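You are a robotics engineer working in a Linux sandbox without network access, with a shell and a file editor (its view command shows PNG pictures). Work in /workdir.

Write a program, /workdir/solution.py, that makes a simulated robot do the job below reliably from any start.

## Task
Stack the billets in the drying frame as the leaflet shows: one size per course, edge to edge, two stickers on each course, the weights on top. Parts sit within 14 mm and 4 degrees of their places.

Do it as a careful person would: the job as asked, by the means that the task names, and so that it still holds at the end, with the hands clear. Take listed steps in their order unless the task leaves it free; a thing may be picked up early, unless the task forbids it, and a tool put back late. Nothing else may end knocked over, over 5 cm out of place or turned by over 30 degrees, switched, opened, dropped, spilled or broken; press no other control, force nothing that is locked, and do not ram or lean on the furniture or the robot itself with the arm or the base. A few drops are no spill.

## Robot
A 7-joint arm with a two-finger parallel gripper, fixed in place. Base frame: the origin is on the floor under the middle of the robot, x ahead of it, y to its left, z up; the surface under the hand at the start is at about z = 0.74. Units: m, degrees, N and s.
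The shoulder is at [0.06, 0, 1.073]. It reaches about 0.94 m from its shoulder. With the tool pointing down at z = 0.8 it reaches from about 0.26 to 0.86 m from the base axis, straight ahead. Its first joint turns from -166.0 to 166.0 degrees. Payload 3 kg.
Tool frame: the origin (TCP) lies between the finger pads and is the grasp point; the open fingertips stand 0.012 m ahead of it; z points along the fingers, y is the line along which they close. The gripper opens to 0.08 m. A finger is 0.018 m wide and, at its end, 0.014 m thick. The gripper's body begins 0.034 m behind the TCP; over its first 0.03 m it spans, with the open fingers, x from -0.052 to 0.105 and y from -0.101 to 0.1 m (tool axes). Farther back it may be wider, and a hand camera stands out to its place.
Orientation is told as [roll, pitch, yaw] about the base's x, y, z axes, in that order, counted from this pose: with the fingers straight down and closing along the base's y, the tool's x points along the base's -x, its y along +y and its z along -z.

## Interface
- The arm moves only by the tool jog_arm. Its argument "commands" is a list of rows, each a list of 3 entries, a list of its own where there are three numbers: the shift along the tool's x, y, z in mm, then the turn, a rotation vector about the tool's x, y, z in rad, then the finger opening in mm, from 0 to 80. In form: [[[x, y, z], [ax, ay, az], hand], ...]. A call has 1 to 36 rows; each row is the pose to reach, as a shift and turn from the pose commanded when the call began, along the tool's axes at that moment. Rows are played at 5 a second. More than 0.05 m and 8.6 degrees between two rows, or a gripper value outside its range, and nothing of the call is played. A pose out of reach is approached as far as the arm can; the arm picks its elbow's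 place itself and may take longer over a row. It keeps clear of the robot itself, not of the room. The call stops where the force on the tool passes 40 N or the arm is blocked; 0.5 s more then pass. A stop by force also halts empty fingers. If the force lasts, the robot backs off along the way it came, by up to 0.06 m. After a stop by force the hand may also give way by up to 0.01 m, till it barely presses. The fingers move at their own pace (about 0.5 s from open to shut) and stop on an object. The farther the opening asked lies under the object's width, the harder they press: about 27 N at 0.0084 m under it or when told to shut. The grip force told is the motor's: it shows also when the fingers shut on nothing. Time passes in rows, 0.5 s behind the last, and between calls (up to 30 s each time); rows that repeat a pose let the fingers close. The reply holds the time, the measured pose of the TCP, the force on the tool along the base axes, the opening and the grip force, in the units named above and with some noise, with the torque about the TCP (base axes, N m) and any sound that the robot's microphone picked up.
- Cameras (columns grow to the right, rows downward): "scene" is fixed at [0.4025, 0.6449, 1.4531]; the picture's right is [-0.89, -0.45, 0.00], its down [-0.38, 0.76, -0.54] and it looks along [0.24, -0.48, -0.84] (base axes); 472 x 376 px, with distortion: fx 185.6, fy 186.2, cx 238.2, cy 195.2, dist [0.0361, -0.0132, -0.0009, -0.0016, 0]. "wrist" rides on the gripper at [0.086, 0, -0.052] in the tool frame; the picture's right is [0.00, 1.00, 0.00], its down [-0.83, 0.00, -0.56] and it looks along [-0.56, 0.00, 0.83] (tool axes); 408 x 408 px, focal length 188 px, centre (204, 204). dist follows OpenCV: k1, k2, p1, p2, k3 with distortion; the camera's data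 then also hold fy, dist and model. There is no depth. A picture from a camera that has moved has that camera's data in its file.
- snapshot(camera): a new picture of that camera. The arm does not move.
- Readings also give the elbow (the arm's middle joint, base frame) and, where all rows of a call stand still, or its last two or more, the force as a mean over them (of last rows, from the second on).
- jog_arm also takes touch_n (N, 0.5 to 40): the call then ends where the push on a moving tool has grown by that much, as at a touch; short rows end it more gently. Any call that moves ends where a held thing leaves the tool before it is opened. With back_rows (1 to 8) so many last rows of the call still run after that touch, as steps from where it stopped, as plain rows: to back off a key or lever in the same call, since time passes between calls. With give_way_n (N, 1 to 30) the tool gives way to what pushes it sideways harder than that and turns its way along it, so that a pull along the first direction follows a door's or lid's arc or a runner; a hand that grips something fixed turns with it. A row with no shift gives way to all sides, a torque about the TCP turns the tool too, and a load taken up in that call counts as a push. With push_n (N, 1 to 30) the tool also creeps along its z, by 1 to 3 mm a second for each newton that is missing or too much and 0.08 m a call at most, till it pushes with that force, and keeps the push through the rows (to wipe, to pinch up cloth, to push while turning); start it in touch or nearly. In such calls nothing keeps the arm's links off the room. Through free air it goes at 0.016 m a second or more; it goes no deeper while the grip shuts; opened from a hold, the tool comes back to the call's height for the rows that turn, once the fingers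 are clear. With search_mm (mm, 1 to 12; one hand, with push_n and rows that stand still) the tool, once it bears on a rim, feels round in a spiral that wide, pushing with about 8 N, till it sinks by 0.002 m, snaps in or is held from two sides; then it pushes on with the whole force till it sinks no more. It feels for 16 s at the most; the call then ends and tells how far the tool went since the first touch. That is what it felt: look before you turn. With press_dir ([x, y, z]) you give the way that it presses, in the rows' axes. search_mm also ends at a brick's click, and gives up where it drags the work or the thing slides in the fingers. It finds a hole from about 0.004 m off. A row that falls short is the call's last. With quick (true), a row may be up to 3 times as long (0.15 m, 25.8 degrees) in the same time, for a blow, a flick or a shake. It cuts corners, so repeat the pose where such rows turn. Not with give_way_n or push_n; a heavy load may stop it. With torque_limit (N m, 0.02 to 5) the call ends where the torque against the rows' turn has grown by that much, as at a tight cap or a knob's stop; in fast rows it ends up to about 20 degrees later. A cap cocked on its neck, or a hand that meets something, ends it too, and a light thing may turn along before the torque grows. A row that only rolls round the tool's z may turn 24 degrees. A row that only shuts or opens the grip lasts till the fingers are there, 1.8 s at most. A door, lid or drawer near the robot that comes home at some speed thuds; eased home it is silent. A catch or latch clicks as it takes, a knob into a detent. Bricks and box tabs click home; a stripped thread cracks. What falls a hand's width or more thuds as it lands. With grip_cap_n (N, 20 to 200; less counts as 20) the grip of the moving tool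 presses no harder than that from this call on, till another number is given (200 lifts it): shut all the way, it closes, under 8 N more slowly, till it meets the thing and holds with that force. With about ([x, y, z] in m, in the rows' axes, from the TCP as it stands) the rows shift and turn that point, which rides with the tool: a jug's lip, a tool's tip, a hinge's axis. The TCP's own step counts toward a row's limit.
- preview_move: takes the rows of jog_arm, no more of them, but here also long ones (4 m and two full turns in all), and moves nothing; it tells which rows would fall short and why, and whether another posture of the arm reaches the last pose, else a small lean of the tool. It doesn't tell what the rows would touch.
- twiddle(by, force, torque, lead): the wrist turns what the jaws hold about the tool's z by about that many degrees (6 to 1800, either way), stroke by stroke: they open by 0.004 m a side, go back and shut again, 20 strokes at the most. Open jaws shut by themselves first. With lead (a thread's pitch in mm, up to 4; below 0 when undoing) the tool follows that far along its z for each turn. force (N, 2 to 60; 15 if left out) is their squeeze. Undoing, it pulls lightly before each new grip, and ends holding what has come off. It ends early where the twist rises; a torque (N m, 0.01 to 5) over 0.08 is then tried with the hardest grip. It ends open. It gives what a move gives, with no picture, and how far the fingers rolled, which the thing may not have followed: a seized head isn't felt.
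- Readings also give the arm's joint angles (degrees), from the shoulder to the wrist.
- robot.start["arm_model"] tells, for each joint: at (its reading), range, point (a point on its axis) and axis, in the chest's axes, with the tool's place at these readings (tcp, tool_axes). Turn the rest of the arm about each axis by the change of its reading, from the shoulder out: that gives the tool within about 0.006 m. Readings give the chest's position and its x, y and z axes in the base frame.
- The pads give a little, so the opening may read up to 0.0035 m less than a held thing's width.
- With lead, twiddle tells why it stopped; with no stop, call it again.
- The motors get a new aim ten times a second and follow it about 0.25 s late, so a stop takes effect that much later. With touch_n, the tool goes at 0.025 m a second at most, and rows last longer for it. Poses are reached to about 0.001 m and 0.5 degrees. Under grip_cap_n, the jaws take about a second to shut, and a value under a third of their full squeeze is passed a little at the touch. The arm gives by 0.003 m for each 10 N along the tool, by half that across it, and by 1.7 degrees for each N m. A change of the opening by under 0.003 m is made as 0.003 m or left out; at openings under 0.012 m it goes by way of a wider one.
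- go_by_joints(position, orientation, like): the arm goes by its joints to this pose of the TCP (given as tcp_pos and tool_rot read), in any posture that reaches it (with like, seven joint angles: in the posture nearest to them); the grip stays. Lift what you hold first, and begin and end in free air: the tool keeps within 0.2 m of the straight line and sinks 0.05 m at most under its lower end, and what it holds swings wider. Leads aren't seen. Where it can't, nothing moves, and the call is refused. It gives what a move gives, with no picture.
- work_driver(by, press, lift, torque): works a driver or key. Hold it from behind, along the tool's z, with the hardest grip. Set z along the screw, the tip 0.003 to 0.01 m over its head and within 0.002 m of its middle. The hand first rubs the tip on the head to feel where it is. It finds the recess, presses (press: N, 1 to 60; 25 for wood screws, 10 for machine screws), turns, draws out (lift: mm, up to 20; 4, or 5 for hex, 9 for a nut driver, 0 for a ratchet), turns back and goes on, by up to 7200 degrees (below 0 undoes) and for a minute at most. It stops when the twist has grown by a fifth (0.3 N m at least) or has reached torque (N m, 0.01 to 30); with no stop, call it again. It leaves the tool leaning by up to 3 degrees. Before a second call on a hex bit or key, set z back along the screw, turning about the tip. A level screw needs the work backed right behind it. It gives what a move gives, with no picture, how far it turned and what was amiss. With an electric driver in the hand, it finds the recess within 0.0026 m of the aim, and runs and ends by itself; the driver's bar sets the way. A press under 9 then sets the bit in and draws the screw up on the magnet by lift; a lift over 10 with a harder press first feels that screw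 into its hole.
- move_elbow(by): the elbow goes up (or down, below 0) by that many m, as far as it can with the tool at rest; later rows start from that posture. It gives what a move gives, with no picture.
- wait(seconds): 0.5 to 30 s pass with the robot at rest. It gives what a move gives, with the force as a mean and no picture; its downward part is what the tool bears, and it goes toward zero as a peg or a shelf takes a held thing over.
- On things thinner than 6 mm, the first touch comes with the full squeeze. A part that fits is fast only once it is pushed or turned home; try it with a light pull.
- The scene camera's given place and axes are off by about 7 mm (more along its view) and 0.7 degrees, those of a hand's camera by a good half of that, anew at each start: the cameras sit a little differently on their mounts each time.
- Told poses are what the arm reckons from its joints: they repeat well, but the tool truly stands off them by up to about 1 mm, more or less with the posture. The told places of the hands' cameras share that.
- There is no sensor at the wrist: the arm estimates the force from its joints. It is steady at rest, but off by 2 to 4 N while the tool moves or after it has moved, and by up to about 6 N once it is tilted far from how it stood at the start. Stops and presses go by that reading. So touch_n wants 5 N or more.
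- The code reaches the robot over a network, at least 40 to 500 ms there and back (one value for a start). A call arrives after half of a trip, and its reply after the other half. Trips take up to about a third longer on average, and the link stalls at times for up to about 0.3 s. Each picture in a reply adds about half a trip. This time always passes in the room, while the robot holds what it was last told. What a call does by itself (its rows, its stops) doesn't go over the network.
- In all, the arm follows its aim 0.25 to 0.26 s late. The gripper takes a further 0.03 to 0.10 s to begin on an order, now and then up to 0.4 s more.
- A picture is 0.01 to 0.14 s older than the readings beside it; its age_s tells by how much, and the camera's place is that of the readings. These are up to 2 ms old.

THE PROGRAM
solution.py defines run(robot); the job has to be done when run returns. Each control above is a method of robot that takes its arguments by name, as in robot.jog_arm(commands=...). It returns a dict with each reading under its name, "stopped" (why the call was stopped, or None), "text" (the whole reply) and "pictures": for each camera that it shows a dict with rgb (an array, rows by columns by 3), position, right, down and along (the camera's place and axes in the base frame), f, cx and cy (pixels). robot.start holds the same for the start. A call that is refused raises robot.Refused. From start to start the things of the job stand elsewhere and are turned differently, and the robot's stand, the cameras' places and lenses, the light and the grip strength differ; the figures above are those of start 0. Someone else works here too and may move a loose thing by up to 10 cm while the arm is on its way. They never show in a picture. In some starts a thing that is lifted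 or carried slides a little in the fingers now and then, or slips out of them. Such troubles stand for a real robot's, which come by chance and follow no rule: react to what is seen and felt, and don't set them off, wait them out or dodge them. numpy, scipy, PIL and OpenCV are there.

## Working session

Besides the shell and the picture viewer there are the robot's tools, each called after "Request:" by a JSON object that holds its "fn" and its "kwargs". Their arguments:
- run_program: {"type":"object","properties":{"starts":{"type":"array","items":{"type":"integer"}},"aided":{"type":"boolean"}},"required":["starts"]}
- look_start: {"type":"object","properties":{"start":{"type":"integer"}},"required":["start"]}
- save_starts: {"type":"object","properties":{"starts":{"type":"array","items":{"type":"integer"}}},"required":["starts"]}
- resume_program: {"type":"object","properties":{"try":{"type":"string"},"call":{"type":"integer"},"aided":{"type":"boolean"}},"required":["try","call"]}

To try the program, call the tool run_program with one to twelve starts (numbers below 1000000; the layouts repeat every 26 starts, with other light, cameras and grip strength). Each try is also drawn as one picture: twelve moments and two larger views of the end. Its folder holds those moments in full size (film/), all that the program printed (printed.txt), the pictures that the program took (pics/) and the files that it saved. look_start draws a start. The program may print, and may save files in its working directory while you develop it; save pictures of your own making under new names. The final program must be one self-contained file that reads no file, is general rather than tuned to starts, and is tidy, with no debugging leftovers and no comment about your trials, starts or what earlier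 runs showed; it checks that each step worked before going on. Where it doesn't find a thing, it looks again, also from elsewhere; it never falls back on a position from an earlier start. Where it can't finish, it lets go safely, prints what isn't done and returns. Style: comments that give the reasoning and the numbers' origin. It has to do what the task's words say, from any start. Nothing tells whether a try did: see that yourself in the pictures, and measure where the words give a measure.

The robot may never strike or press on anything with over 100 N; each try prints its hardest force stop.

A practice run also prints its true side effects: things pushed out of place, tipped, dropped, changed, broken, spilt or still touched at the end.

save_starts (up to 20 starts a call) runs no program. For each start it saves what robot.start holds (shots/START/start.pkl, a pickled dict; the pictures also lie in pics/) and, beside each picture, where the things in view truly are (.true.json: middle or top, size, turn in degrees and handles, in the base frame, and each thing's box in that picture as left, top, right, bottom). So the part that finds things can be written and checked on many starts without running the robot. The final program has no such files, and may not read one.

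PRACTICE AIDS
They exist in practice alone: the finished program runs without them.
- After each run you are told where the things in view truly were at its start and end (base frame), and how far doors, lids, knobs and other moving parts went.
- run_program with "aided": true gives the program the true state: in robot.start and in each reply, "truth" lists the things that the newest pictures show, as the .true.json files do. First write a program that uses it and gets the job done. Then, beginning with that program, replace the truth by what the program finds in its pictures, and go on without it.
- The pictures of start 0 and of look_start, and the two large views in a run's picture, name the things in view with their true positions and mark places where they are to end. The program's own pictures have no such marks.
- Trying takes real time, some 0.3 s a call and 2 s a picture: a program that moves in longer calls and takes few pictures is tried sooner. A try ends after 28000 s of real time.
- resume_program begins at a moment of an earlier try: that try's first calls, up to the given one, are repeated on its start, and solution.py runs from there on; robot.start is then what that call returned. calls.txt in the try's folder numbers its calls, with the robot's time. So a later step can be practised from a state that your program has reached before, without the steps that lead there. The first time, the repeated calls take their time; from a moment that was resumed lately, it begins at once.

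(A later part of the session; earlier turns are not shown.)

```bash
cd /workdir && cat src/a_head.py src/b_geometry.py src/e_arm.py
```

```text
"""Stacks the billets, stickers and weights in the drying frame.

The wrist camera maps the bench. Every grip, push and set-down is checked against a box model of
the hand and of the room before it is made, and by touch or by a picture afterwards.
Lengths are in m and angles in rad unless a name or comment says otherwise.
"""
import contextlib
import functools
import itertools
from collections import Counter
from typing import NamedTuple

import cv2
import numpy as np
from scipy.optimize import least_squares
from scipy.spatial.transform import Rotation

# ---------------------------------------------------------------------------------- the job

TABLE = 0.74
# Length, width and height of the parts, as measured on the bench.
SIZES = {
    "square billet": (0.280, 0.035, 0.030),
    "narrow billet": (0.280, 0.044, 0.024),
    "wide billet": (0.280, 0.058, 0.018),
    "sticker": (0.192, 0.025, 0.016),
    "weight": (0.244, 0.025, 0.014),
}
BILLETS = [kind for kind in SIZES if kind.endswith("billet")]
# The leaflet's steps, from the bottom up.
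LAYERS = [("square billet", 5), ("sticker", 2), ("narrow billet", 4), ("sticker", 2),
          ("wide billet", 3), ("sticker", 2), ("weight", 2)]

# The frame's x runs along the billets. Two bearers lie across it, joined by two low rails, and
# a post stands on each end of each bearer. Stickers and weights lie right above the bearers.
BEARER_X, POST_Y = 0.100, 0.106
BEARER = (0.030, 0.250, 0.030)
RAIL = (0.170, 0.030, 0.015)
POST = (0.012, 0.012, 0.180)
HOLE = 0.015  # a weight has a hole this wide for each of two posts

# Bench top (depth, width) and leaflet board (height, width), which leans back from the robot.
BENCH = (0.80, 1.35)
LEAFLET = (0.30, 0.42)
LEAFLET_LEAN = np.radians(30)

# --------------------------------------------------------------------------------- geometry

UP = np.array([0.0, 0.0, 1.0])
SIGNS = np.array(list(itertools.product((-1.0, 1.0), repeat=3)))
PAIRS = np.triu_indices(7, 1)


def turn(axis, angle):
    """The matrix of a turn about "x", "y" or "z"."""
    i, j = {"x": (1, 2), "y": (2, 0), "z": (0, 1)}[axis]
    matrix = np.eye(3)
    matrix[i, i] = matrix[j, j] = np.cos(angle)
    matrix[j, i], matrix[i, j] = np.sin(angle), -np.sin(angle)
    return matrix


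def direction(heading):
    return np.array([np.cos(heading), np.sin(heading), 0.0])


def unit(vector):
    return vector / np.linalg.norm(vector)


def cross(a, b):
    """As numpy's, at a fifth of its cost on small arrays."""
    return a[..., [1, 2, 0]] * b[..., [2, 0, 1]] - a[..., [2, 0, 1]] * b[..., [1, 2, 0]]


def wrap(angle, period=2 * np.pi):
    return (angle + period / 2) % period - period / 2


class Box:
    """An oriented box. A part's x runs along its length, y across it and z up."""

    def __init__(self, centre, axes, size, kind=None):
        self.centre = np.array(centre, float)
        self.axes = axes
        self.size = np.array(size, float)
        self.kind = kind
        self.edges = (axes * (self.size / 2 + 1e-5)).T

    @classmethod
    def lying(cls, x, y, yaw, size, kind=None, floor=TABLE):
        return cls((x, y, floor + size[2] / 2), turn("z", yaw), size, kind)

    @property
    def yaw(self):
        return np.arctan2(self.axes[1, 0], self.axes[0, 0])

    @property
    def top(self):
        return self.centre[2] + self.size[2] / 2

    @property
    def on_side(self):
        """Each part is wider than high when it lies as it should."""
        return self.size[2] > self.size[1]

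    @property
    def propped(self):
        """Whether the part lies on something other than the bench."""
        return self.centre[2] > TABLE + self.size[2] / 2 + 0.001

    def point(self, *local):
        return self.centre + self.axes @ local

    def local(self, points):
        return (points - self.centre) @ self.axes

    def at(self, shares):
        """Points that are given in half sizes from the middle."""
        return self.centre + (shares * self.size / 2) @ self.axes.T

    def corners(self):
        return self.at(SIGNS)

    def grown(self, by):
        return Box(self.centre, self.axes, self.size + 2 * np.asarray(by), self.kind)

    def shifted(self, by):
        return Box(self.centre + by, self.axes, self.size, self.kind)

    def facing(self, yaw):
        """The box laid level, and named end for end if that brings its yaw nearer to this one."""
        return Box(self.centre, turn("z", yaw + wrap(self.yaw - yaw, np.pi)), self.size, self.kind)

    def along_with(self, old, new):
        """The box that stands to the new box as this one stands to the old."""
        return Box(new.point(*old.local(self.centre)), new.axes @ old.axes.T @ self.axes, self.size, self.kind)

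    def inside(self, *local, size, kind=None):
        """A box with the same axes, placed by this box's coordinates."""
        return Box(self.point(*local), self.axes, size, kind)


def gaps(these, those, sweep=(0, 0, 0)):
    """For each of those boxes the least gap to these, while these move by `sweep`; 0.05 at most.

    Two boxes are apart if they are apart along the cross product of some two of their edges.
    """
    least = np.full(len(those), 0.05)
    if not these or not those:
        return least
    half_sweep = np.asarray(sweep, float) / 2
    centres, edges = [[np.array([read(box) for box in boxes]) for boxes in (these, those)]
                      for read in (lambda box: box.centre, lambda box: box.edges)]
    apart = centres[0][:, None] + half_sweep - centres[1]
    extent = abs(edges[0]).sum(1)[:, None] + abs(edges[1]).sum(1) + abs(half_sweep)
    a, b = np.nonzero((abs(apart) - extent).max(2) < 0.05)
    if not len(a):
        return least
    spans = np.concatenate([edges[0][a], edges[1][b], np.tile(half_sweep, (len(a), 1, 1))], axis=1)
    normals = cross(spans[:, PAIRS[0]], spans[:, PAIRS[1]])
    lengths = np.linalg.norm(normals, axis=2, keepdims=True)
    normals /= np.maximum(lengths, 1e-14)
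    along = abs(normals @ apart[a, b][..., None])[..., 0] - abs(normals @ spans.transpose(0, 2, 1)).sum(2)
    np.minimum.at(least, b, np.where(lengths[..., 0] > 1e-14, along, -np.inf).max(1))
    return least


def gap(these, those, sweep=(0, 0, 0)):
    return gaps(these, those, sweep).min(initial=0.05)


def reaching(height, boxes):
    """Those of the boxes that reach above this height."""
    return [box for box in boxes if box.corners()[:, 2].max() > height]


def moved(old, new):
    """How far a frame's posts have shifted between two of its poses."""
    return max(np.linalg.norm(a.centre - b.centre) for a, b in zip(frame_posts(old), frame_posts(new)))


def frame_pieces(frame):
    """Bearers and rails of a frame that is given as a flat box at table height."""
    bearers = [frame.inside(s * BEARER_X, 0, BEARER[2] / 2, size=BEARER) for s in (-1, 1)]
    return bearers + [frame.inside(0, s * POST_Y, RAIL[2] / 2, size=RAIL) for s in (-1, 1)]


def frame_posts(frame):
    return [frame.inside(a * BEARER_X, b * POST_Y, POST[2] / 2, size=POST)
            for a in (-1, 1) for b in (-1, 1)]


def places(frame):
    """Where the leaflet puts each part, in the order of stacking."""
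    boxes, floor = [], TABLE + BEARER[2]
    for kind, count in LAYERS:
        size = SIZES[kind]
        for k in np.arange(count) - (count - 1) / 2:
            x, y, yaw = (0, k * size[1], 0) if kind in BILLETS else (2 * k * BEARER_X, 0, np.pi / 2)
            boxes.append(Box.lying(*frame.point(x, y, 0)[:2], frame.yaw + yaw, size, kind, floor))
        floor += size[2]
    return boxes


def flat(x, y, yaw, size=(0, 0)):
    return Box((x, y, TABLE), turn("z", yaw), (*size, 0))


# ---------------------------------------------------------------------------------- the arm

SHOULDER = np.array([0.06, 0.0, 1.073])
COLUMN = Box(SHOULDER - 0.2 * UP, np.eye(3), (0.18, 0.22, 0.7))  # the robot's own first links
FINGERS_DOWN = np.diag([-1.0, 1.0, -1.0])
OPEN = 0.08
TIP = 0.0127  # the fingertips stand this far ahead of the TCP
FINGER = 0.0145  # a finger's thickness over its first 17 mm
CRUISE = 0.99  # at this TCP height a held billet passes 40 mm over the posts


class Trouble(Exception):
    """A step did not go as planned, so the bench has to be looked at anew."""


class FellShort(Trouble):
    """The arm's joints could not follow."""


class Slipped(Trouble):
    """The held part has left the fingers."""


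class Pose(Box):
    """A pose of the TCP. The camera looks along the heading; a positive pitch lifts it."""

    def __init__(self, centre, heading, pitch=0.0, roll=0.0):
        axes = turn("z", heading) @ turn("y", pitch) @ turn("x", roll) @ FINGERS_DOWN
        super().__init__(centre, axes, (0, 0, 0))
        self.heading, self.pitch, self.roll = heading, pitch, roll

    def shifted(self, by):
        return Pose(self.centre + by, self.heading, self.pitch, self.roll)

    def at_height(self, z):
        return self.shifted(UP * (z - self.centre[2]))

    def is_like(self, other):
        return np.linalg.norm(self.centre - other.centre) < 0.005 and abs(self.axes - other.axes).max() < 0.06

    def polar(self):
        """Radius and bearing about the first joint, height, twist of the wrist, pitch and roll."""
        x, y, _ = self.centre - SHOULDER
        bearing = np.arctan2(y, x)
        twist = wrap(self.heading - bearing - np.pi / 4) + np.pi / 4  # 45 degrees is the last joint's middle
        return np.array([np.hypot(x, y), bearing, self.centre[2], twist, self.pitch, self.roll])

    @classmethod
    def from_polar(cls, radius, bearing, z, twist, pitch, roll):
        centre = (SHOULDER[0] + radius * np.cos(bearing), radius * np.sin(bearing), z)
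        return cls(centre, bearing + twist, pitch, roll)

    def along_with(self, old, new):
        box = super().along_with(old, new)
        axes = box.axes @ FINGERS_DOWN
        return Pose(box.centre, np.arctan2(axes[1, 0], axes[0, 0]), -np.arcsin(axes[2, 0]),
                    np.arctan2(axes[2, 1], axes[2, 2]))

    def wrist(self, towards=SHOULDER):
        """Where the fifth and sixth joints meet: 0.207 up the tool and 0.088 towards the arm."""
        x, y, _ = self.local(towards)
        return self.point(*(0.088 / np.hypot(x, y) * np.array([x, y])), -0.207)

    def to_elbow(self):
        """The forearm's direction from the wrist, with the elbow up."""
        span = SHOULDER - self.wrist()
        # The upper arm is 0.327 long and the forearm 0.393; its axis passes 12 degrees over the elbow.
        stretch = np.linalg.norm(span)
        rise = np.arccos(min((stretch ** 2 + 0.393 ** 2 - 0.327 ** 2) / (2 * stretch * 0.393), 1)) + np.radians(12)
        return np.cos(rise) * unit(span) + np.sin(rise) * unit(UP - unit(span) * unit(span)[2])

    def forearm(self):
        """Boxes round the wrist and the forearm. They bulge 0.13 to the left."""
        span, back = SHOULDER - self.wrist(), self.to_elbow()
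        # The wrist turns to the forearm's upper end; where that lies on the tool's axis, to the shoulder.
        wrist = self.wrist(self.wrist() + 0.384 * back + 0.06 * unit(span * (1, 1, 0)))
        left = unit(cross(self.axes[:, 2], wrist - self.centre))
        level = unit(cross(left, UP))
        housing = Box(wrist + 0.037 * left, np.column_stack([level, left, cross(level, left)]), (0, 0, 0))
        link = Box(housing.centre + 0.22 * back, np.column_stack([back, left, cross(back, left)]), (0.32, 0.186, 0.1))
        # The housing is round, 0.104 across.
        return [link] + [housing.inside(0, 0, 0, size=(long, 0.186, high)) for long, high in ((0.04, 0.104), (0.08, 0.076))]

    def fold(self):
        """The wrist's distance from the first joint's axis. Under 0.215 the elbow has to swing out."""
        return np.linalg.norm((self.wrist() - SHOULDER)[:2])

    def reachable(self):
        """Stretched, the wrist is 0.719 from the shoulder, and the last joint turns 160 degrees each way."""
        twist = self.polar()[3]
        if np.linalg.norm(self.wrist() - SHOULDER) > 0.713 or abs(twist - np.pi / 4) > np.radians(153):
            return False
        if self.centre[2] > 0.794:  # the tightest fold is kept for the stack, where no other pose may be left
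            return self.fold() > 0.174 - 0.03 * min(np.cos(twist), 0)
        # With the tool in line with the forearm, the wrist's bulge may swing to any side, and into a post.
        return self.fold() > 0.215 and self.to_elbow() @ (self.wrist() - self.point(0, 0, -0.207)) > 0

    def fingers(self, opening):
        # Thickness and span along the tool's z of the tip, the bend and the root.
        shape = [(FINGER, -0.005, TIP), (0.019, -0.012, -0.005), (0.027, -0.034, -0.012)]
        return [self.inside(0, side * (opening + thick) / 2, (z0 + z1) / 2, size=(0.019, thick, z1 - z0))
                for side in (-1, 1) for thick, z0, z1 in shape]

    def body(self):
        """The gripper behind its fingers, the camera with its bracket, and the arm's last links."""
        # Span along x, half width along y and span along z.
        shape = [(-0.021, 0.021, 0.101, -0.105, -0.034), (-0.032, 0.032, 0.07, -0.105, -0.034),
                 (-0.052, 0, 0.018, -0.09, -0.043), (0, 0.105, 0.015, -0.1, -0.04),
                 (-0.046, 0.046, 0.046, -0.29, -0.105)]
        boxes = [self.inside((x0 + x1) / 2, 0, (z0 + z1) / 2, size=(x1 - x0, 2 * half, z1 - z0))
                 for x0, x1, half, z0, z1 in shape]
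        return boxes + self.forearm()


class Arm:
    """Moves the tool through poses of the base frame, each time from where it is measured to be."""

    def __init__(self, robot):
        self.robot = robot
        self.opening = OPEN
        self.held = None  # a box in the tool's frame
        self.read(robot.start)

    def read(self, reply):
        roll, pitch, heading = np.radians(reply["tool_rot"])
        self.pose = Pose(reply["tcp_pos"], heading, pitch, roll)
        self.finger_gap = reply["finger_gap"]
        self.reply = reply

    def take(self, part):
        """From now on the part rides with the tool."""
        self.held = Box(self.pose.local(part.centre), self.pose.axes.T @ part.axes, part.size, part.kind)

    def carried(self, pose):
        """The held part, if any, as it would lie with the tool at this pose."""
        held = self.held
        return [Box(pose.point(*held.centre), pose.axes @ held.axes, held.size, held.kind)] if held else []

    def jog(self, poses, **options):
        """One call. Returns why it was stopped, if it was."""
        rows = [[(1000 * self.pose.local(pose.centre)).tolist(),
                 Rotation.from_matrix(self.pose.axes.T @ pose.axes).as_rotvec().tolist(),
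                 1000 * self.opening] for pose in poses]
        self.read(self.robot.jog_arm(commands=rows, **options))
        if self.held and self.finger_gap < 0.01:
            self.held = None
            raise Slipped("the part slipped out of the fingers")
        return self.reply["stopped"]

    def follow(self, path):
        """Runs through closely spaced poses in free air and checks that the arm got there."""
        path = path + path[-1:]  # a row at rest lets the arm settle
        while path:
            # A row's turn is a rotation vector from the call's first pose: keep it under a half turn.
            turns = [Rotation.from_matrix(self.pose.axes.T @ pose.axes).magnitude() for pose in path[:36]]
            count = next((i for i, angle in enumerate(turns) if angle > 2.9), len(turns))
            stopped = self.jog(path[:count])
            if stopped:
                raise Trouble(stopped)
            if np.linalg.norm(self.pose.centre - path[count - 1].centre) > 0.012:
                raise FellShort("the arm fell short")
            path = path[count:]

    def wound(self):
        """Past the upright upper arm, joints 1 and 3 can wind up against each other, towards their stops."""
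        return abs(self.reply["joint angles"][2]) > 85

    def unwind(self):
        """At a radius of 0.53 the upper arm stands upright, so the two joints turn back with the tool at rest."""
        _, bearing, _, twist, _, _ = self.pose.polar()
        note(" unwind", self.reply["joint angles"])  # DEV
        self.jog(spaced([self.pose, Pose.from_polar(0.53, bearing, 1.05, twist, 0, 0)])[:36])
        self.raise_elbow()
        plain = [np.degrees(bearing), 0, 0, 125, 0, 55, -np.degrees(twist)]
        with contextlib.suppress(self.robot.Refused):
            self.read(self.robot.go_by_joints(position=self.reply["tcp_pos"], orientation=self.reply["tool_rot"], like=plain))
        note(" ->", self.reply["joint angles"][:3])  # DEV

    def raise_elbow(self):
        """Turns of the tool drag the elbow sideways; the model of the forearm has it upright."""
        left = direction(self.pose.polar()[1] + np.pi / 2)
        if abs((self.reply["elbow"] - self.pose.wrist()) @ left) > 0.045:
            self.read(self.robot.move_elbow(by=0.3))

    def line(self, goal):
        self.follow(spaced([self.pose, goal], straight=True))

    def feel(self, goal, force=6, step=0.0025):
        """Creeps straight to the goal. Returns whether something stopped the tool on the way."""
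        start = self.pose
        count = int(np.linalg.norm(goal.centre - start.centre) / step) + 1
        path = [goal.shifted((start.centre - goal.centre) * (1 - k / count)) for k in range(1, count + 1)] + [goal]
        for rows in (path[k:k + 36] for k in range(0, len(path), 36)):
            if self.jog(rows, touch_n=force):
                return True
            if np.linalg.norm(self.pose.centre - rows[-1].centre) > 0.006:
                raise FellShort("the arm fell short")
        return False

    def bear_down(self, force):
        """Presses on what the tool touches. At its stiffest the arm gives 0.3 mm a newton, so no step goes too far."""
        for _ in range(8):
            missing = force - self.reply["wrist_force"][2]
            if abs(missing) < 2:
                break
            self.jog([self.pose.shifted(-0.0003 * missing * UP)] * 2)

    def set_opening(self, opening):
        self.opening = float(np.clip(opening, 0, OPEN))
        self.jog([self.pose] * 2)


def spaced(corners, straight=False, step=0.04):
    """Poses from corner to corner, a row apart, with a gentle start and end.

    The way runs round the first joint, or straight. Rows may be 0.05 and 8.6 degrees apart.
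    """
    if straight:
        first = corners[0]
        keys = np.array([[*pose.centre, first.heading + wrap(pose.heading - first.heading), pose.pitch, pose.roll]
                         for pose in corners])
    else:
        keys = np.array([pose.polar() for pose in corners])
    fine = np.vstack([np.linspace(a, b, 40, endpoint=False) for a, b in zip(keys, keys[1:])] + [keys[-1:]])

    def pose_of(key):
        return Pose(key[:3], *key[3:]) if straight else Pose.from_polar(*key)

    poses = [pose_of(key) for key in fine]
    turns = Rotation.from_matrix([a.axes.T @ b.axes for a, b in zip(poses, poses[1:])]).magnitude()
    shifts = np.linalg.norm(np.diff([pose.centre for pose in poses], axis=0), axis=1)
    rows = np.r_[0, np.cumsum(np.maximum(shifts / step, turns / np.radians(7.5)))]
    pace = np.ones(int(rows[-1]) + 3)
    pace[[0, -1]], pace[[1, -2]] = 0.3, 0.7
    marks = np.cumsum(pace) / pace.sum() * rows[-1]
    return [pose_of(key) for key in np.column_stack([np.interp(marks, rows, column) for column in fine.T])]
```

```bash
cd /workdir && ls runs/041_start13; tail -60 runs/041_start13/log.txt | cut -c1-220
```

```text
calls.txt
film
film.png
keep.pkl
log.txt
pics
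post.txt
printed.txt
solution.py
18 drag wei (461 456) -12 t1636 see (0.11 -0.34) 0.12 1.0 see (0.04 -0.33) -0.02 1.0 top (0.11 0.28 1.0) p 19.6 p 17.7 dragged (1.2 0.51 -0.20) (-4.9 -5.6 19.9) None
18 stack wei (498 499) 22 t1672 see (0.75 1.8) 0.01 1.0 see (-0.83 -0.36) 0.08 1.0 grip 25.0 37.5 DROP (315.6 397.0 990.1)
TROUBLE the part slipped out of the fingers (291.2 377.0 989.9) (0.60 -0.10 0.00) 1704.8 () frame (-0.25 -0.02) -0.03 61 1.0
survey {'weight': 1} ()
survey {'weight': 1} () fit 0 (-87.4 173.8 814.0) (-168.0 3.6) 0 fit 0 (-140.6 130.7 765.6) (-165.8 16.0) 0 fit 0 (-116.4 138.8 776.0) (-171.2 -10.5) 0 fit 0 (-122.4 142.6 785.9) (14.2 -0.44) 0 fit 0 (-78.8 156.8 776.1) 
18 drag wei (607 540) 12 t1834 see (0.06 1.4) 0.10 1.0 see (-0.10 0.25) 0.12 0.94 top (-0.04 0.01 1.1) p 18.8 dragged (1.8 2.0 -0.20) (-0.50 -0.20 17.1) None
18 stack wei (589 523) 22 t1866 see (-0.50 -1.3) -0.14 1.0 see (0.48 -0.14) 0.07 1.0 grip 25.0 38.1
TROUBLE the part slipped out of the fingers (589.4 520.4 883.6) (-0.40 -0.20 0.50) 1893.3 () frame (-0.45 0.04) -0.01 61 1.0
survey {'weight': 1} ()
survey {'weight': 1} () fit 0 (-99.2 146.6 753.0) (-178.1 0.00) 0 fit 0 (-28.7 186.4 817.8) (-186.9 6.5) 0 fit 0 (-99.2 146.6 753.0) (-178.1 -11.5) 0 fit 0 (-121.7 162.8 729.9) (-166.3 -0.39) 0 fit 0 (-70.3 163.7 778.8) 
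18 stack wei (583 520) 22 t1984 see (-0.03 -1.2) 0.21 1.0 see (-0.29 0.05) -0.12 1.0 grip 25.0 38.2 held (3.6 -0.64) (2.0 -0.05) 98.2 50 thread (-0.07 0.66 14.9) thread (-1.2 -0.92 14.7) STOP (0.14 0.26 13.4) (0.50 -0.80
TROUBLE the weight did not slide down the posts (285.9 374.0 921.1) (0.90 -0.70 0.20) 2081.5 ()
TROUBLE the part slipped out of the fingers (584.7 523.1 863.5) (0.90 0.10 -0.40) 2090.2 (heard: thud) frame (-0.38 -0.06) 0.00 61 1.0
survey {'weight': 1} ()
survey {'weight': 1} () fit 0 (23.8 252.9 940.3) (-171.4 2.7) 0 fit 0 (-7.4 199.0 868.5) (-190.5 -14.9) 0 fit 0 (-43.3 191.0 845.2) (-167.5 -2.1) 0 fit 0 (-64.1 164.0 825.8) (-5.1 -2.9) 0.20 fit 0 (-107.1 -6.7 473.8) (8.
18 stack wei (585 521) 22 t2176 see (0.87 -1.0) 0.03 1.0 see (-0.56 -0.43) -0.01 1.0 grip 25.0 37.7 held (3.5 0.34) (-2.1 -0.09) 99.2 50 thread (0.15 0.07 15.2) thread (-0.04 0.94 15.1) STOP (0.34 -0.04 13.2) (0.80 -0.80
TROUBLE the weight did not slide down the posts (286.5 374.2 920.2) (1.8 0.00 0.40) 2271.8 () frame (-0.19 -0.02) -0.01 62 1.0
survey {'weight': 1} ()
survey {'weight': 1} () fit 0 (-53.7 186.4 784.9) (181.5 0.52) 0 fit 0 (-71.0 184.5 781.2) (177.0 11.4) 0 fit 0 (-194.3 173.0 772.4) (196.4 -12.3) 0 fit 0 (-51.7 198.0 778.7) (187.6 2.2) 0 fit 0 (-95.6 148.9 745.7) (165.
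18 stack wei (585 521) 22 t2362 see (-0.37 -1.2) 0.09 1.0 see (0.50 0.08) -0.06 1.0 grip 25.0 37.6 held (3.4 -0.23) (1.6 -0.21) 99.2 50 thread (-0.19 -0.03 17.5) thread (-0.10 -1.1 17.6) STOP (0.40 0.43 13.1) (0.40 -0.10
TROUBLE the weight did not slide down the posts (283.4 369.3 921.1) (0.80 0.80 1.4) 2439.1 () STOP (0.57 -0.02 3.9) (1.6 0.70 -4.9) (0.06 0.24 -0.06) STOP (0.77 0.38 3.8) (1.2 -0.30 -4.0) (0.12 0.24 0.00) frame (-0.27 0.
survey {'weight': 1} ()
survey {'weight': 1} () fit 0 (-67.7 193.4 797.4) (-171.7 0.04) 0 fit 0 (-101.0 145.6 753.0) (-175.3 11.5) 0 fit 0 (-101.0 145.6 753.0) (-175.3 -11.5) 0 fit 0 (-78.8 173.5 764.5) (5.9 0.86) 0 fit 0 (-106.4 153.4 765.0) (
18 stack wei (586 521) 22 t2540 see (0.97 -1.1) 0.06 1.0 see (-0.35 -0.19) 0.06 1.0 grip 25.0 38.3 held (3.8 0.96) (-1.6 -0.13) 99.0 50 thread (-0.36 -0.29 14.5) thread (-0.19 -0.03 14.0) STOP (-0.20 0.63 13.5) (0.90 -0.
TROUBLE the weight did not slide down the posts (283.0 369.9 920.4) (0.00 0.00 0.80) 2628.3 () frame (-0.28 0.10) -0.02 62 1.0
survey {'weight': 1} ()
survey {'weight': 1} () fit 0 (-101.3 164.5 793.1) (-167.0 2.3) 0 fit 0 (-119.3 141.2 771.7) (-172.6 19.8) 0 fit 0 (-113.8 146.6 761.4) (-170.6 -11.5) 0 fit 0 (-137.0 131.1 758.3) (-166.9 2.4) 0 fit 0 (-131.9 134.1 765.8
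18 stack wei (586 522) 30 t2725 see (-0.65 -1.3) 0.14 1.0 see (0.67 0.50) -0.03 1.0 grip 0.00 23.3
TROUBLE the fingers did not close on the weight (585.4 525.0 757.6) (0.30 -1.0 0.50) 2764.7 () frame (-0.40 0.09) -0.04 60 1.0
survey {'weight': 1} ((weight (566.9 468.7) 14.0))
survey {'weight': 1} ((weight (566.8 468.5) 14.0)) fit 0 (-117.9 145.1 694.0) (183.6 -0.07) 0 fit 0 (-9.9 199.4 834.9) (174.1 4.9) 0 fit 0 (-96.0 154.0 753.0) (180.0 -11.5) 0 fit 0 (-106.4 192.1 790.2) (189.0 6.7) 0 fit 
18 stack wei (566 468) 22 t2850 see (-0.11 -1.2) 0.15 0.98 see (0.21 0.23) -0.10 0.91 grip 25.0 38.0 held (3.9 0.01) (2.5 0.07) 99.0 50 thread (-0.19 -0.46 4.9) thread (0.23 0.13 4.2) high 5.0 0.00
TROUBLE no weight was found that the hand can get at (286.5 373.6 990.2) (1.5 -0.40 -1.1) 2941.5 () frame (-0.36 0.03) -0.03 60 1.0
survey {'weight': 1} ()
survey {'weight': 1} () fit 0 (77.9 286.4 992.1) (-175.9 -4.1) 0 fit 0 (-79.3 152.2 784.3) (-184.7 8.0) 0.12 fit 0 (54.1 277.1 957.3) (-172.3 -7.2) 0 fit 0 (-130.7 132.5 730.0) (-172.5 0.81) 0 fit 0 (-131.5 139.8 750.2) 
TROUBLE no weight was found that the hand can get at (-130.8 515.7 1014.6) (1.2 -0.60 -0.60) 3023.1 () frame (-0.23 -0.07) -0.04 60 1.0
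survey {'weight': 1} ()
survey {'weight': 1} () fit 0 (118.8 229.4 846.3) (194.0 5.3) 0 fit 0 (-30.2 221.0 838.5) (181.5 11.0) 0 fit 0 (-119.1 190.8 753.7) (189.6 -13.2) 0 fit 0 (30.4 210.7 798.0) (190.1 -0.51) 0 fit 0 (-86.9 169.9 758.8) (158.
TROUBLE no weight was found that the hand can get at (-49.1 538.8 1014.4) (1.4 0.20 -0.20) 3113.6 () frame (-0.39 0.12) -0.02 62 1.0
survey {'weight': 1} ()
survey {'weight': 1} () fit 0 (-126.1 146.1 715.3) (-170.7 0.18) 0 fit 0 (-126.5 120.8 729.6) (-185.9 16.1) 0 fit 0 (-21.9 178.4 721.2) (-164.6 -14.8) 0 fit 0 (-89.2 156.7 765.0) (-178.3 0.00) 0 fit 0 (-96.7 129.3 778.4)
TROUBLE no weight was found that the hand can get at (569.4 -206.2 1015.1) (0.60 0.00 0.10) 3210.4 () frame (-0.43 -0.13) -0.01 61 1.0
survey {'weight': 1} ()
survey {'weight': 1} () fit 0 (-72.3 157.7 824.8) (-183.4 1.1) 0 fit 0 (-57.8 167.1 826.6) (-186.2 5.1) 0.19 fit 0 (-128.2 141.2 731.7) (-163.2 -7.9) 0 fit 0 (-134.5 142.7 740.9) (-165.2 -0.39) 0 fit 0 (-62.4 195.1 836.6
TROUBLE no weight was found that the hand can get at (-148.8 508.0 1016.5) (2.0 0.30 -1.3) 3305.7 () frame (-0.68 0.02) -0.01 62 1.0
survey {'weight': 1} ()
survey {'weight': 1} () fit 0 (-54.7 197.9 786.6) (7.2 -9.7) 0 fit 0 (-88.3 209.3 792.2) (1.1 12.2) 0 fit 0 (-73.8 164.7 771.7) (-12.4 -12.4) 0 fit 0 (-51.8 197.9 778.8) (7.8 -3.4) 0 fit 0 (-81.6 199.7 752.7) (10.7 16.7)
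TROUBLE no weight was found that the hand can get at (599.3 -106.3 1014.4) (0.60 1.4 0.10) 3399.6 () frame (-0.61 -0.07) -0.02 61 1.0
survey {'weight': 1} ()
survey {'weight': 1} () fit 0 (-99.7 142.3 753.0) (-174.5 0.00) 0 fit 0 (-71.2 157.5 792.9) (-185.4 4.9) 0 fit 0 (-131.6 146.2 717.0) (-168.7 -12.2) 0 fit 0 (-111.6 148.2 765.0) (-174.6 0.00) 0 fit 0 (-148.1 137.0 715.4)
TROUBLE no weight was found that the hand can get at (-118.3 520.9 1015.1) (0.30 1.7 -0.90) 3492.5 () frame (-0.36 0.18) -0.01 62 1.0
survey {'weight': 1} ()
survey {'weight': 1} () fit 0 (-92.5 155.8 783.5) (5.6 -0.16) 0 fit 0 (-96.3 178.1 787.1) (16.7 10.1) 0 fit 0 (-115.9 122.7 761.5) (-0.19 -9.1) 0.14 fit 0 (-120.4 140.0 784.4) (-168.7 1.5) 0 fit 0 (-102.6 156.9 812.0) (-
TROUBLE no weight was found that the hand can get at (-35.5 541.9 1015.6) (0.80 0.20 0.70) 3582.5 () frame (-0.16 -0.12) 0.00 61 1.0
survey {'weight': 1} ()
survey {'weight': 1} () fit 0 (-101.7 167.5 738.4) (9.7 0.35) 0 fit 0 (-112.1 154.9 694.8) (12.2 11.5) 0 fit 0 (-63.0 192.9 806.1) (5.7 -16.3) 0 fit 0 (-56.2 197.0 792.8) (8.4 -2.2) 0 fit 0 (-132.0 185.5 794.1) (12.8 2.4
TROUBLE no weight was found that the hand can get at (602.2 -87.5 1014.7) (0.70 0.20 -0.80) 3680.1 () frame (-0.41 -0.07) -0.01 61 1.0
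survey {'weight': 1} ()
survey {'weight': 1} () fit 0 (-60.6 171.4 812.1) (-181.8 0.04) 0 fit 0 (-63.4 149.9 789.1) (-179.3 10.1) 0 fit 0 (-109.6 152.8 725.1) (-163.3 -11.9) 0 fit 0 (-107.1 152.2 766.0) (-171.9 1.3) 0 fit 0 (-70.7 173.6 825.2) 
TROUBLE no weight was found that the hand can get at (-136.2 513.8 1014.9) (0.20 0.60 -0.20) 3782.1 ()
```

```bash
cd /workdir && cat runs/041_start13/post.txt | cut -c1-250 | head -40; grep -n "thread" runs/041_start13/log.txt | cut -c1-420; echo; grep -n "thread\|TROUBLE" runs/041_start21/log.txt | cut -c1-420 | head -40
```

```text
0.0 0.3537 0.4341 1.0949 0.1 0.0 0.0 55.7 -5.0 0.2 120.9 0.0 64.1 55.9 0.0901 0.0449 1.3951
1.4 0.3537 0.4341 1.0949 0.1 0.0 0.0 55.7 -5.0 0.2 120.9 0.0 64.1 55.9 0.0901 0.0449 1.3951
5.0 0.4803 0.0001 1.0107 0.0 19.9 0.0 26.9 -6.6 -26.4 132.2 -2.6 73.6 2.4 0.11 -0.0159 1.3951
7.4 0.4487 0.1575 1.0098 -0.3 20.1 22.1 36.6 -6.0 -14.2 132.2 -1.6 73.8 1.3 0.1088 0.0109 1.3962
9.8 0.3633 0.2918 1.0108 0.4 20.2 44.0 46.3 -5.6 -2.6 131.8 0.2 74.0 -0.1 0.0979 0.0338 1.3961
12.2 0.2301 0.3835 1.0093 -0.4 19.8 66.0 56.4 -6.1 9.6 132.5 0.6 73.3 -0.5 0.075 0.0471 1.396
14.6 0.0755 0.4205 1.0105 0.4 20.0 88.1 66.1 -6.2 21.3 132.0 2.3 73.8 -2.2 0.05 0.0508 1.395
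17.0 -0.084 0.3949 1.0099 -0.3 20.3 109.9 76.1 -6.7 33.4 131.9 3.1 74.0 -2.7 0.0231 0.0409 1.3952
23.3 0.448 -0.1584 1.0076 0.1 20.4 -22.0 11.6 -6.6 -33.2 132.2 -3.2 73.8 2.7 0.101 -0.0381 1.395
27.7 0.366 0.3125 0.9985 -0.2 -0.2 -44.6 36.5 -13.3 9.1 144.8 2.5 48.6 88.3 0.057 0.014 1.399
31.8 0.366 0.3118 1.0004 -0.1 -0.1 45.6 44.9 -13.6 0.7 145.0 0.1 48.5 -0.1 0.064 0.0049 1.4
35.8 0.3653 0.3125 1.0 -0.1 0.1 135.6 56.4 -13.8 -10.7 145.0 -3.5 48.5 -87.3 0.075 -0.0049 1.399
39.6 0.3653 0.3115 0.9994 -0.2 -0.2 -139.1 67.6 -14.5 -22.0 144.9 -6.9 49.0 -170.1 0.087 -0.0157 1.3983
46.6 -0.1135 0.6063 1.0154 0.0 11.5 106.0 98.8 24.2 8.5 91.7 -3.4 75.9 2.1 0.0169 0.2001 1.328
48.8 0.0418 0.6291 1.0151 -0.2 11.3 91.5 90.6 23.7 1.3 92.3 -0.7 75.3 0.5 0.056 0.2021 1.3289
51.0 0.1982 0.6154 1.0146 0.2 11.6 77.5 81.9 24.2 -5.5 91.7 2.4 75.8 -1.7 0.0969 0.2009 1.328
53.2 0.3457 0.5607 1.0156 0.1 11.1 63.0 71.4 23.8 -10.1 92.5 4.1 75.2 -2.6 0.1379 0.1868 1.329
55.4 0.4758 0.4738 1.0152 -0.2 11.8 48.6 63.2 25.1 -17.3 91.3 6.9 76.6 -4.2 0.175 0.1721 1.326
57.6 0.5798 0.356 1.0147 0.1 11.5 34.4 52.7 25.4 -21.9 91.8 9.0 76.2 -5.7 0.209 0.144 1.3249
59.8 0.6522 0.2158 1.015 0.1 11.4 20.2 43.7 26.5 -28.6 91.8 12.0 76.5 -7.7 0.236 0.1139 1.323
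61.1 0.6522 0.2156 1.0151 0.0 11.3 20.2 27.9 24.1 -9.4 92.0 3.7 75.6 -2.5 0.246 0.083 1.328
63.3 0.6861 0.0632 1.0152 0.2 11.4 5.7 18.1 24.4 -14.8 92.2 6.0 75.7 -3.8 0.2591 0.043 1.328
65.5 0.6829 -0.0944 1.0154 -0.3 11.3 -8.8 8.3 25.1 -20.1 92.0 7.9 75.9 -4.9 0.2658 0.001 1.326
67.8 0.6404 -0.2455 1.0153 0.1 11.7 -22.7 -2.1 26.1 -25.2 91.4 10.5 76.8 -6.8 0.2649 -0.043 1.3239
85.4 0.7892 0.2919 0.989 -0.3 0.0 -52.2 29.7 56.0 -17.3 45.6 14.3 80.2 69.5 0.3381 0.13 1.1848
87.4 0.79 0.2927 0.8692 0.2 0.0 -51.8 30.3 60.7 -15.7 54.8 15.1 65.9 68.0 0.3429 0.1391 1.158
90.0 0.7889 0.2922 0.8348 0.2 0.0 -51.8 30.1 63.4 -15.2 55.1 15.4 63.0 67.9 0.3461 0.1409 1.144
91.4 0.7888 0.2922 0.8349 0.2 0.0 -51.8 30.1 63.4 -15.2 55.1 15.4 63.0 67.9 0.3461 0.1409 1.144
93.0 0.7898 0.292 0.7895 -0.3 0.0 -51.8 29.2 69.2 -14.5 50.9 15.4 61.7 68.3 0.353 0.1401 1.1108
95.6 0.7898 0.2922 0.7548 0.2 0.0 -51.8 28.7 73.3 -13.9 48.5 15.6 59.4 68.3 0.3549 0.1389 1.087
96.8 0.7897 0.2922 0.7548 0.2 0.0 -51.8 28.7 73.3 -13.9 48.5 15.6 59.4 68.3 0.3549 0.1389 1.087
98.2 0.7893 0.292 0.7851 0.2 0.0 -51.7 29.2 68.9 -14.2 52.1 15.4 60.2 68.1 0.3519 0.1401 1.112
100.6 0.7893 0.2924 0.9899 0.2 0.0 -51.8 30.3 55.3 -18.1 46.9 15.2 79.3 68.7 0.336 0.1309 1.188
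105.9 0.7961 0.2021 0.9908 -0.1 0.3 112.3 13.0 45.8 4.1 61.7 -3.4 72.4 -95.5 0.3351 0.0689 1.234
107.5 0.7963 0.1891 0.9888 0.2 -0.2 135.0 9.5 45.5 7.9 62.8 -5.8 72.3 -118.1 0.3371 0.0579 1.236
109.8 0.7962 0.1906 0.8032 0.1 -0.2 135.0 9.5 59.0 7.6 66.8 -7.8 54.9 -117.0 0.3669 0.0619 1.1659
112.4 0.7965 0.1895 0.7678 -0.3 0.3 135.0 9.7 62.6 7.3 65.8 -8.4 51.7 -116.8 0.3719 0.0639 1.1461
115.5 0.7968 0.1893 0.7547 0.1 0.0 134.9 9.7 64.7 7.3 63.8 -8.5 52.0 -116.8 0.3739 0.0641 1.134
116.5 0.7968 0.1893 0.7546 0.1 0.0 134.9 9.7 64.7 7.3 63.8 -8.5 52.0 -116.8 0.3739 0.0641 1.134
117.9 0.7965 0.1894 0.7849 0.1 0.1 134.9 9.4 60.9 7.7 66.2 -8.5 53.5 -116.7 0.3698 0.062 1.1549
46:18 stack wei (583 520) 22 t1984 see (-0.03 -1.2) 0.21 1.0 see (-0.29 0.05) -0.12 1.0 grip 25.0 38.2 held (3.6 -0.64) (2.0 -0.05) 98.2 50 thread (-0.07 0.66 14.9) thread (-1.2 -0.92 14.7) STOP (0.14 0.26 13.4) (0.50 -0.80 1.9) (0.03 -0.06 0.12) STOP (0.14 0.36 13.4) (0.20 -1.0 2.8) (0.02 0.00 0.13) high 14.6 13.4
51:18 stack wei (585 521) 22 t2176 see (0.87 -1.0) 0.03 1.0 see (-0.56 -0.43) -0.01 1.0 grip 25.0 37.7 held (3.5 0.34) (-2.1 -0.09) 99.2 50 thread (0.15 0.07 15.2) thread (-0.04 0.94 15.1) STOP (0.34 -0.04 13.2) (0.80 -0.80 1.5) (-0.16 0.15 -0.03) STOP (0.34 0.16 13.2) (1.1 -0.50 0.30) (-0.17 0.14 -0.07) high 14.6 13.2
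55:18 stack wei (585 521) 22 t2362 see (-0.37 -1.2) 0.09 1.0 see (0.50 0.08) -0.06 1.0 grip 25.0 37.6 held (3.4 -0.23) (1.6 -0.21) 99.2 50 thread (-0.19 -0.03 17.5) thread (-0.10 -1.1 17.6) STOP (0.40 0.43 13.1) (0.40 -0.10 0.90) (-0.20 0.09 0.10) STOP (0.50 0.63 13.1) (1.0 0.10 -0.50) (-0.19 0.08 0.09) high 17.5 13.1
59:18 stack wei (586 521) 22 t2540 see (0.97 -1.1) 0.06 1.0 see (-0.35 -0.19) 0.06 1.0 grip 25.0 38.3 held (3.8 0.96) (-1.6 -0.13) 99.0 50 thread (-0.36 -0.29 14.5) thread (-0.19 -0.03 14.0) STOP (-0.20 0.63 13.5) (0.90 -0.60 2.0) (-0.11 0.05 0.05) STOP (-0.20 0.73 13.5) (0.90 0.30 1.4) (-0.18 0.03 0.04) high 14.1 13.5
67:18 stack wei (566 468) 22 t2850 see (-0.11 -1.2) 0.15 0.98 see (0.21 0.23) -0.10 0.91 grip 25.0 38.0 held (3.9 0.01) (2.5 0.07) 99.0 50 thread (-0.19 -0.46 4.9) thread (0.23 0.13 4.2) high 5.0 0.00

4:TROUBLE the hand came down on something (537.3 526.4 769.6) (-1.9 0.60 -0.10) 126.0 () frame 0.93
8:TROUBLE the part slipped out of the fingers (711.9 129.8 990.5) (-0.20 0.10 0.50) 297.5 () frame 0.93
19:TROUBLE the hand came down on something (746.3 195.0 785.1) (1.4 0.20 3.8) 893.8 () frame (-0.05 0.09) 0.01 177 0.98
23:TROUBLE the hand came down on something (748.4 195.3 784.0) (0.50 0.00 2.6) 1042.2 () frame (0.02 0.18) 0.00 175 0.99
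27:TROUBLE the hand came down on something (747.0 196.3 786.1) (1.8 0.00 2.8) 1189.8 () frame (0.04 -0.18) 0.01 174 1.0
31:TROUBLE a sticker is not where it was (750.5 194.6 837.0) (1.0 0.50 1.3) 1342.0 () frame (0.11 0.35) 0.01 176 0.99
35:TROUBLE the hand came down on something (775.4 175.2 779.8) (0.90 0.10 3.0) 1490.7 () frame (0.04 -0.03) -0.01 173 0.99
39:TROUBLE a sticker is not where it was (722.0 218.0 834.6) (1.0 -0.50 1.9) 1642.5 () frame (0.13 0.03) 0.01 174 0.99
43:TROUBLE a sticker is not where it was (722.6 217.9 991.5) (1.2 -0.80 1.3) 1784.8 (out of reach, approached as far as the arm can: row 1) frame (0.08 0.37) 0.01 176 0.99
47:TROUBLE the hand came down on something (774.7 175.0 780.7) (0.40 0.10 0.60) 1934.6 () frame (0.05 0.01) 0.04 174 1.0
51:TROUBLE a sticker is not where it was (723.1 216.5 990.8) (0.50 0.90 0.20) 2082.0 () frame (0.05 0.31) 0.01 175 0.99
74:TROUBLE the part slipped out of the fingers (490.8 429.2 990.3) (0.60 -2.6 1.8) 3303.3 () frame (-0.17 -0.27) -0.03 64 0.98
77:18 stack wei (640 -13) 22 t3458 see (-0.92 0.04) 0.02 1.0 see (0.28 0.08) 0.01 1.0 grip 25.0 21.0 held (3.4 0.19) (0.51 -0.18) 100.6 50 thread (-0.18 0.46 14.7) thread (0.15 -1.4 14.7) STOP (-0.30 0.26 13.3) (0.70 -4.5 3.9) (0.64 0.26 0.04) STOP (-0.40 0.26 13.3) (0.80 -3.2 3.2) (0.50 0.29 0.01) high 14.6 13.3
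78:TROUBLE the weight did not slide down the posts (491.0 429.4 920.4) (0.90 -3.2 2.1) 3529.3 () frame (0.40 0.03) -0.00 64 0.97
81:18 stack wei (640 -13) 22 t3648 see (-0.61 0.08) 0.04 1.0 see (-0.24 0.17) -0.03 0.98 grip 25.0 21.0 held (2.7 -0.57) (0.55 -0.09) 100.4 50 thread (0.46 0.24 15.4) thread (-0.55 -1.3 15.2) STOP (-0.20 0.65 13.2) (1.1 -2.5 3.4) (0.49 0.35 0.10) STOP (-0.20 0.55 13.3) (0.40 -1.9 3.8) (0.43 0.18 0.04) high 15.3 13.3
82:TROUBLE the weight did not slide down the posts (495.3 425.1 921.0) (0.30 -1.3 2.5) 3732.9 () frame (-0.50 0.28) 0.01 65 0.95
85:18 stack wei (640 -14) 30 t3850 see (1.2 -0.14) 0.10 1.0 see (0.14 -0.11) -0.12 1.0 grip 25.0 21.2 held (3.4 0.00) (-1.3 -0.27) 100.0 50 thread (-0.00 -0.09 14.6) thread (-0.02 -1.5 14.5) STOP (-0.37 0.33 13.1) (1.3 -2.7 3.1) (0.43 0.30 -0.03) STOP (-0.17 0.23 13.2) (0.40 -1.4 4.0) (0.43 0.35 0.07) high 14.8 13.2
86:TROUBLE the weight did not slide down the posts (489.7 430.4 921.7) (0.90 -3.2 2.2) 3936.5 () STOP (0.20 -0.08 1.5) (0.50 -1.1 -4.7) (0.27 0.07 0.09) STOP (0.30 0.42 1.5) (1.5 -3.3 -3.4) (0.41 0.20 0.02) frame (0.28 0.13) -0.03 63 0.97
89:18 stack wei (639 -15) 30 t4059 see (1.2 -0.02) 0.17 1.0 see (-0.39 -0.39) -0.04 1.0 grip 25.0 21.1 held (2.5 -0.26) (-0.26 -0.05) 101.0 50 thread (-0.27 0.04 14.8) thread (1.3 -1.0 15.0) STOP (0.24 0.62 13.3) (-0.30 -2.0 3.2) (0.40 0.21 0.07) STOP (0.24 0.32 13.3) (1.3 -2.7 2.7) (0.45 0.41 -0.02) high 14.5 13.3
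90:TROUBLE the weight did not slide down the posts (494.2 425.6 921.4) (2.2 -2.0 2.5) 4148.3 () frame (-0.06 0.11) -0.02 66 0.97
93:18 stack wei (638 -15) 38 t4270 see (-1.1 -0.02) 0.14 1.0 see (-0.00 0.28) 0.03 1.0 grip 25.0 20.8 held (3.1 -0.57) (0.96 -0.16) 100.0 50 thread (-0.15 0.20 14.6) thread (-0.46 -1.5 14.2) STOP (0.23 0.25 13.3) (1.4 -3.4 4.2) (0.61 0.34 0.06) STOP (0.23 0.25 13.3) (2.1 -4.3 3.1) (0.64 0.39 0.11) high 14.8 13.3
94:TROUBLE the weight did not slide down the posts (489.2 430.0 920.9) (2.6 -4.0 2.9) 4358.8 () frame (0.26 0.18) 0.01 64 0.97
97:18 stack wei (639 -15) 30 t4482 see (0.56 0.01) 0.12 1.0 see (0.10 -0.22) -0.08 1.0 grip 25.0 20.6 held (2.6 0.36) (-0.05 0.03) 100.2 50 thread (-0.33 -0.03 14.5) thread (-0.63 -1.3 14.0) STOP (0.24 0.81 13.2) (1.3 -3.1 3.8) (0.58 0.38 0.07) STOP (-0.06 1.0 13.2) (-0.30 -2.7 4.7) (0.46 0.31 0.07) high 14.0 13.2
98:TROUBLE the weight did not slide down the posts (498.6 421.4 920.7) (0.50 -3.3 2.2) 4588.6 () frame (0.40 0.14) -0.03 64 0.97
101:18 stack wei (639 -14) 30 t4711 see (-0.68 -0.09) 0.18 1.0 see (0.15 0.14) -0.18 1.0 grip 25.0 21.2 held (4.2 0.33) (1.8 -0.21) 100.6 50 thread (0.63 -0.02 13.9) thread (1.1 -1.7 14.0) STOP (-0.17 -0.05 13.3) (1.0 -1.9 2.3) (0.28 0.30 0.02) STOP (-0.27 -0.05 13.4) (1.1 -2.7 1.9) (0.47 0.21 0.08) high 14.0 13.4
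102:TROUBLE the weight did not slide down the posts (486.0 433.6 921.0) (2.2 -1.5 1.8) 4799.1 () frame (0.25 -0.12) 0.00 65 0.97
105:18 stack wei (639 -14) 38 t4926 see (-0.78 -0.09) 0.15 1.0 see (0.00 0.45) -0.05 1.0 grip 25.0 21.1 held (2.8 0.20) (0.57 -0.11) 100.8 50 thread (0.47 -0.30 14.0) thread (1.4 -1.4 14.1) STOP (0.73 0.26 13.3) (0.60 -3.5 1.8) (0.54 0.11 0.11) STOP (0.43 0.26 13.3) (-0.10 -3.7 2.3) (0.57 0.11 0.17) high 14.0 13.3
106:TROUBLE the weight did not slide down the posts (485.2 434.7 921.2) (0.60 -3.6 1.9) 5019.5 () frame (0.53 0.02) -0.06 64 0.95
109:18 stack wei (637 -15) 38 t5139 see (0.63 0.07) 0.21 1.0 see (0.00 -0.60) 0.05 1.0 grip 25.0 21.3 held (3.2 -0.65) (-1.0 -0.08) 101.0 50 thread (0.21 0.12 14.4) thread (0.70 -0.81 13.8) STOP (0.43 -0.46 13.0) (0.80 -4.0 1.7) (0.60 0.22 0.20) STOP (0.53 -0.16 13.0) (0.40 -2.6 3.2) (0.59 0.18 0.19) high 13.7 13.0
110:TROUBLE the weight did not slide down the posts (493.7 426.5 920.4) (0.60 -3.9 0.80) 5245.7 ()
```

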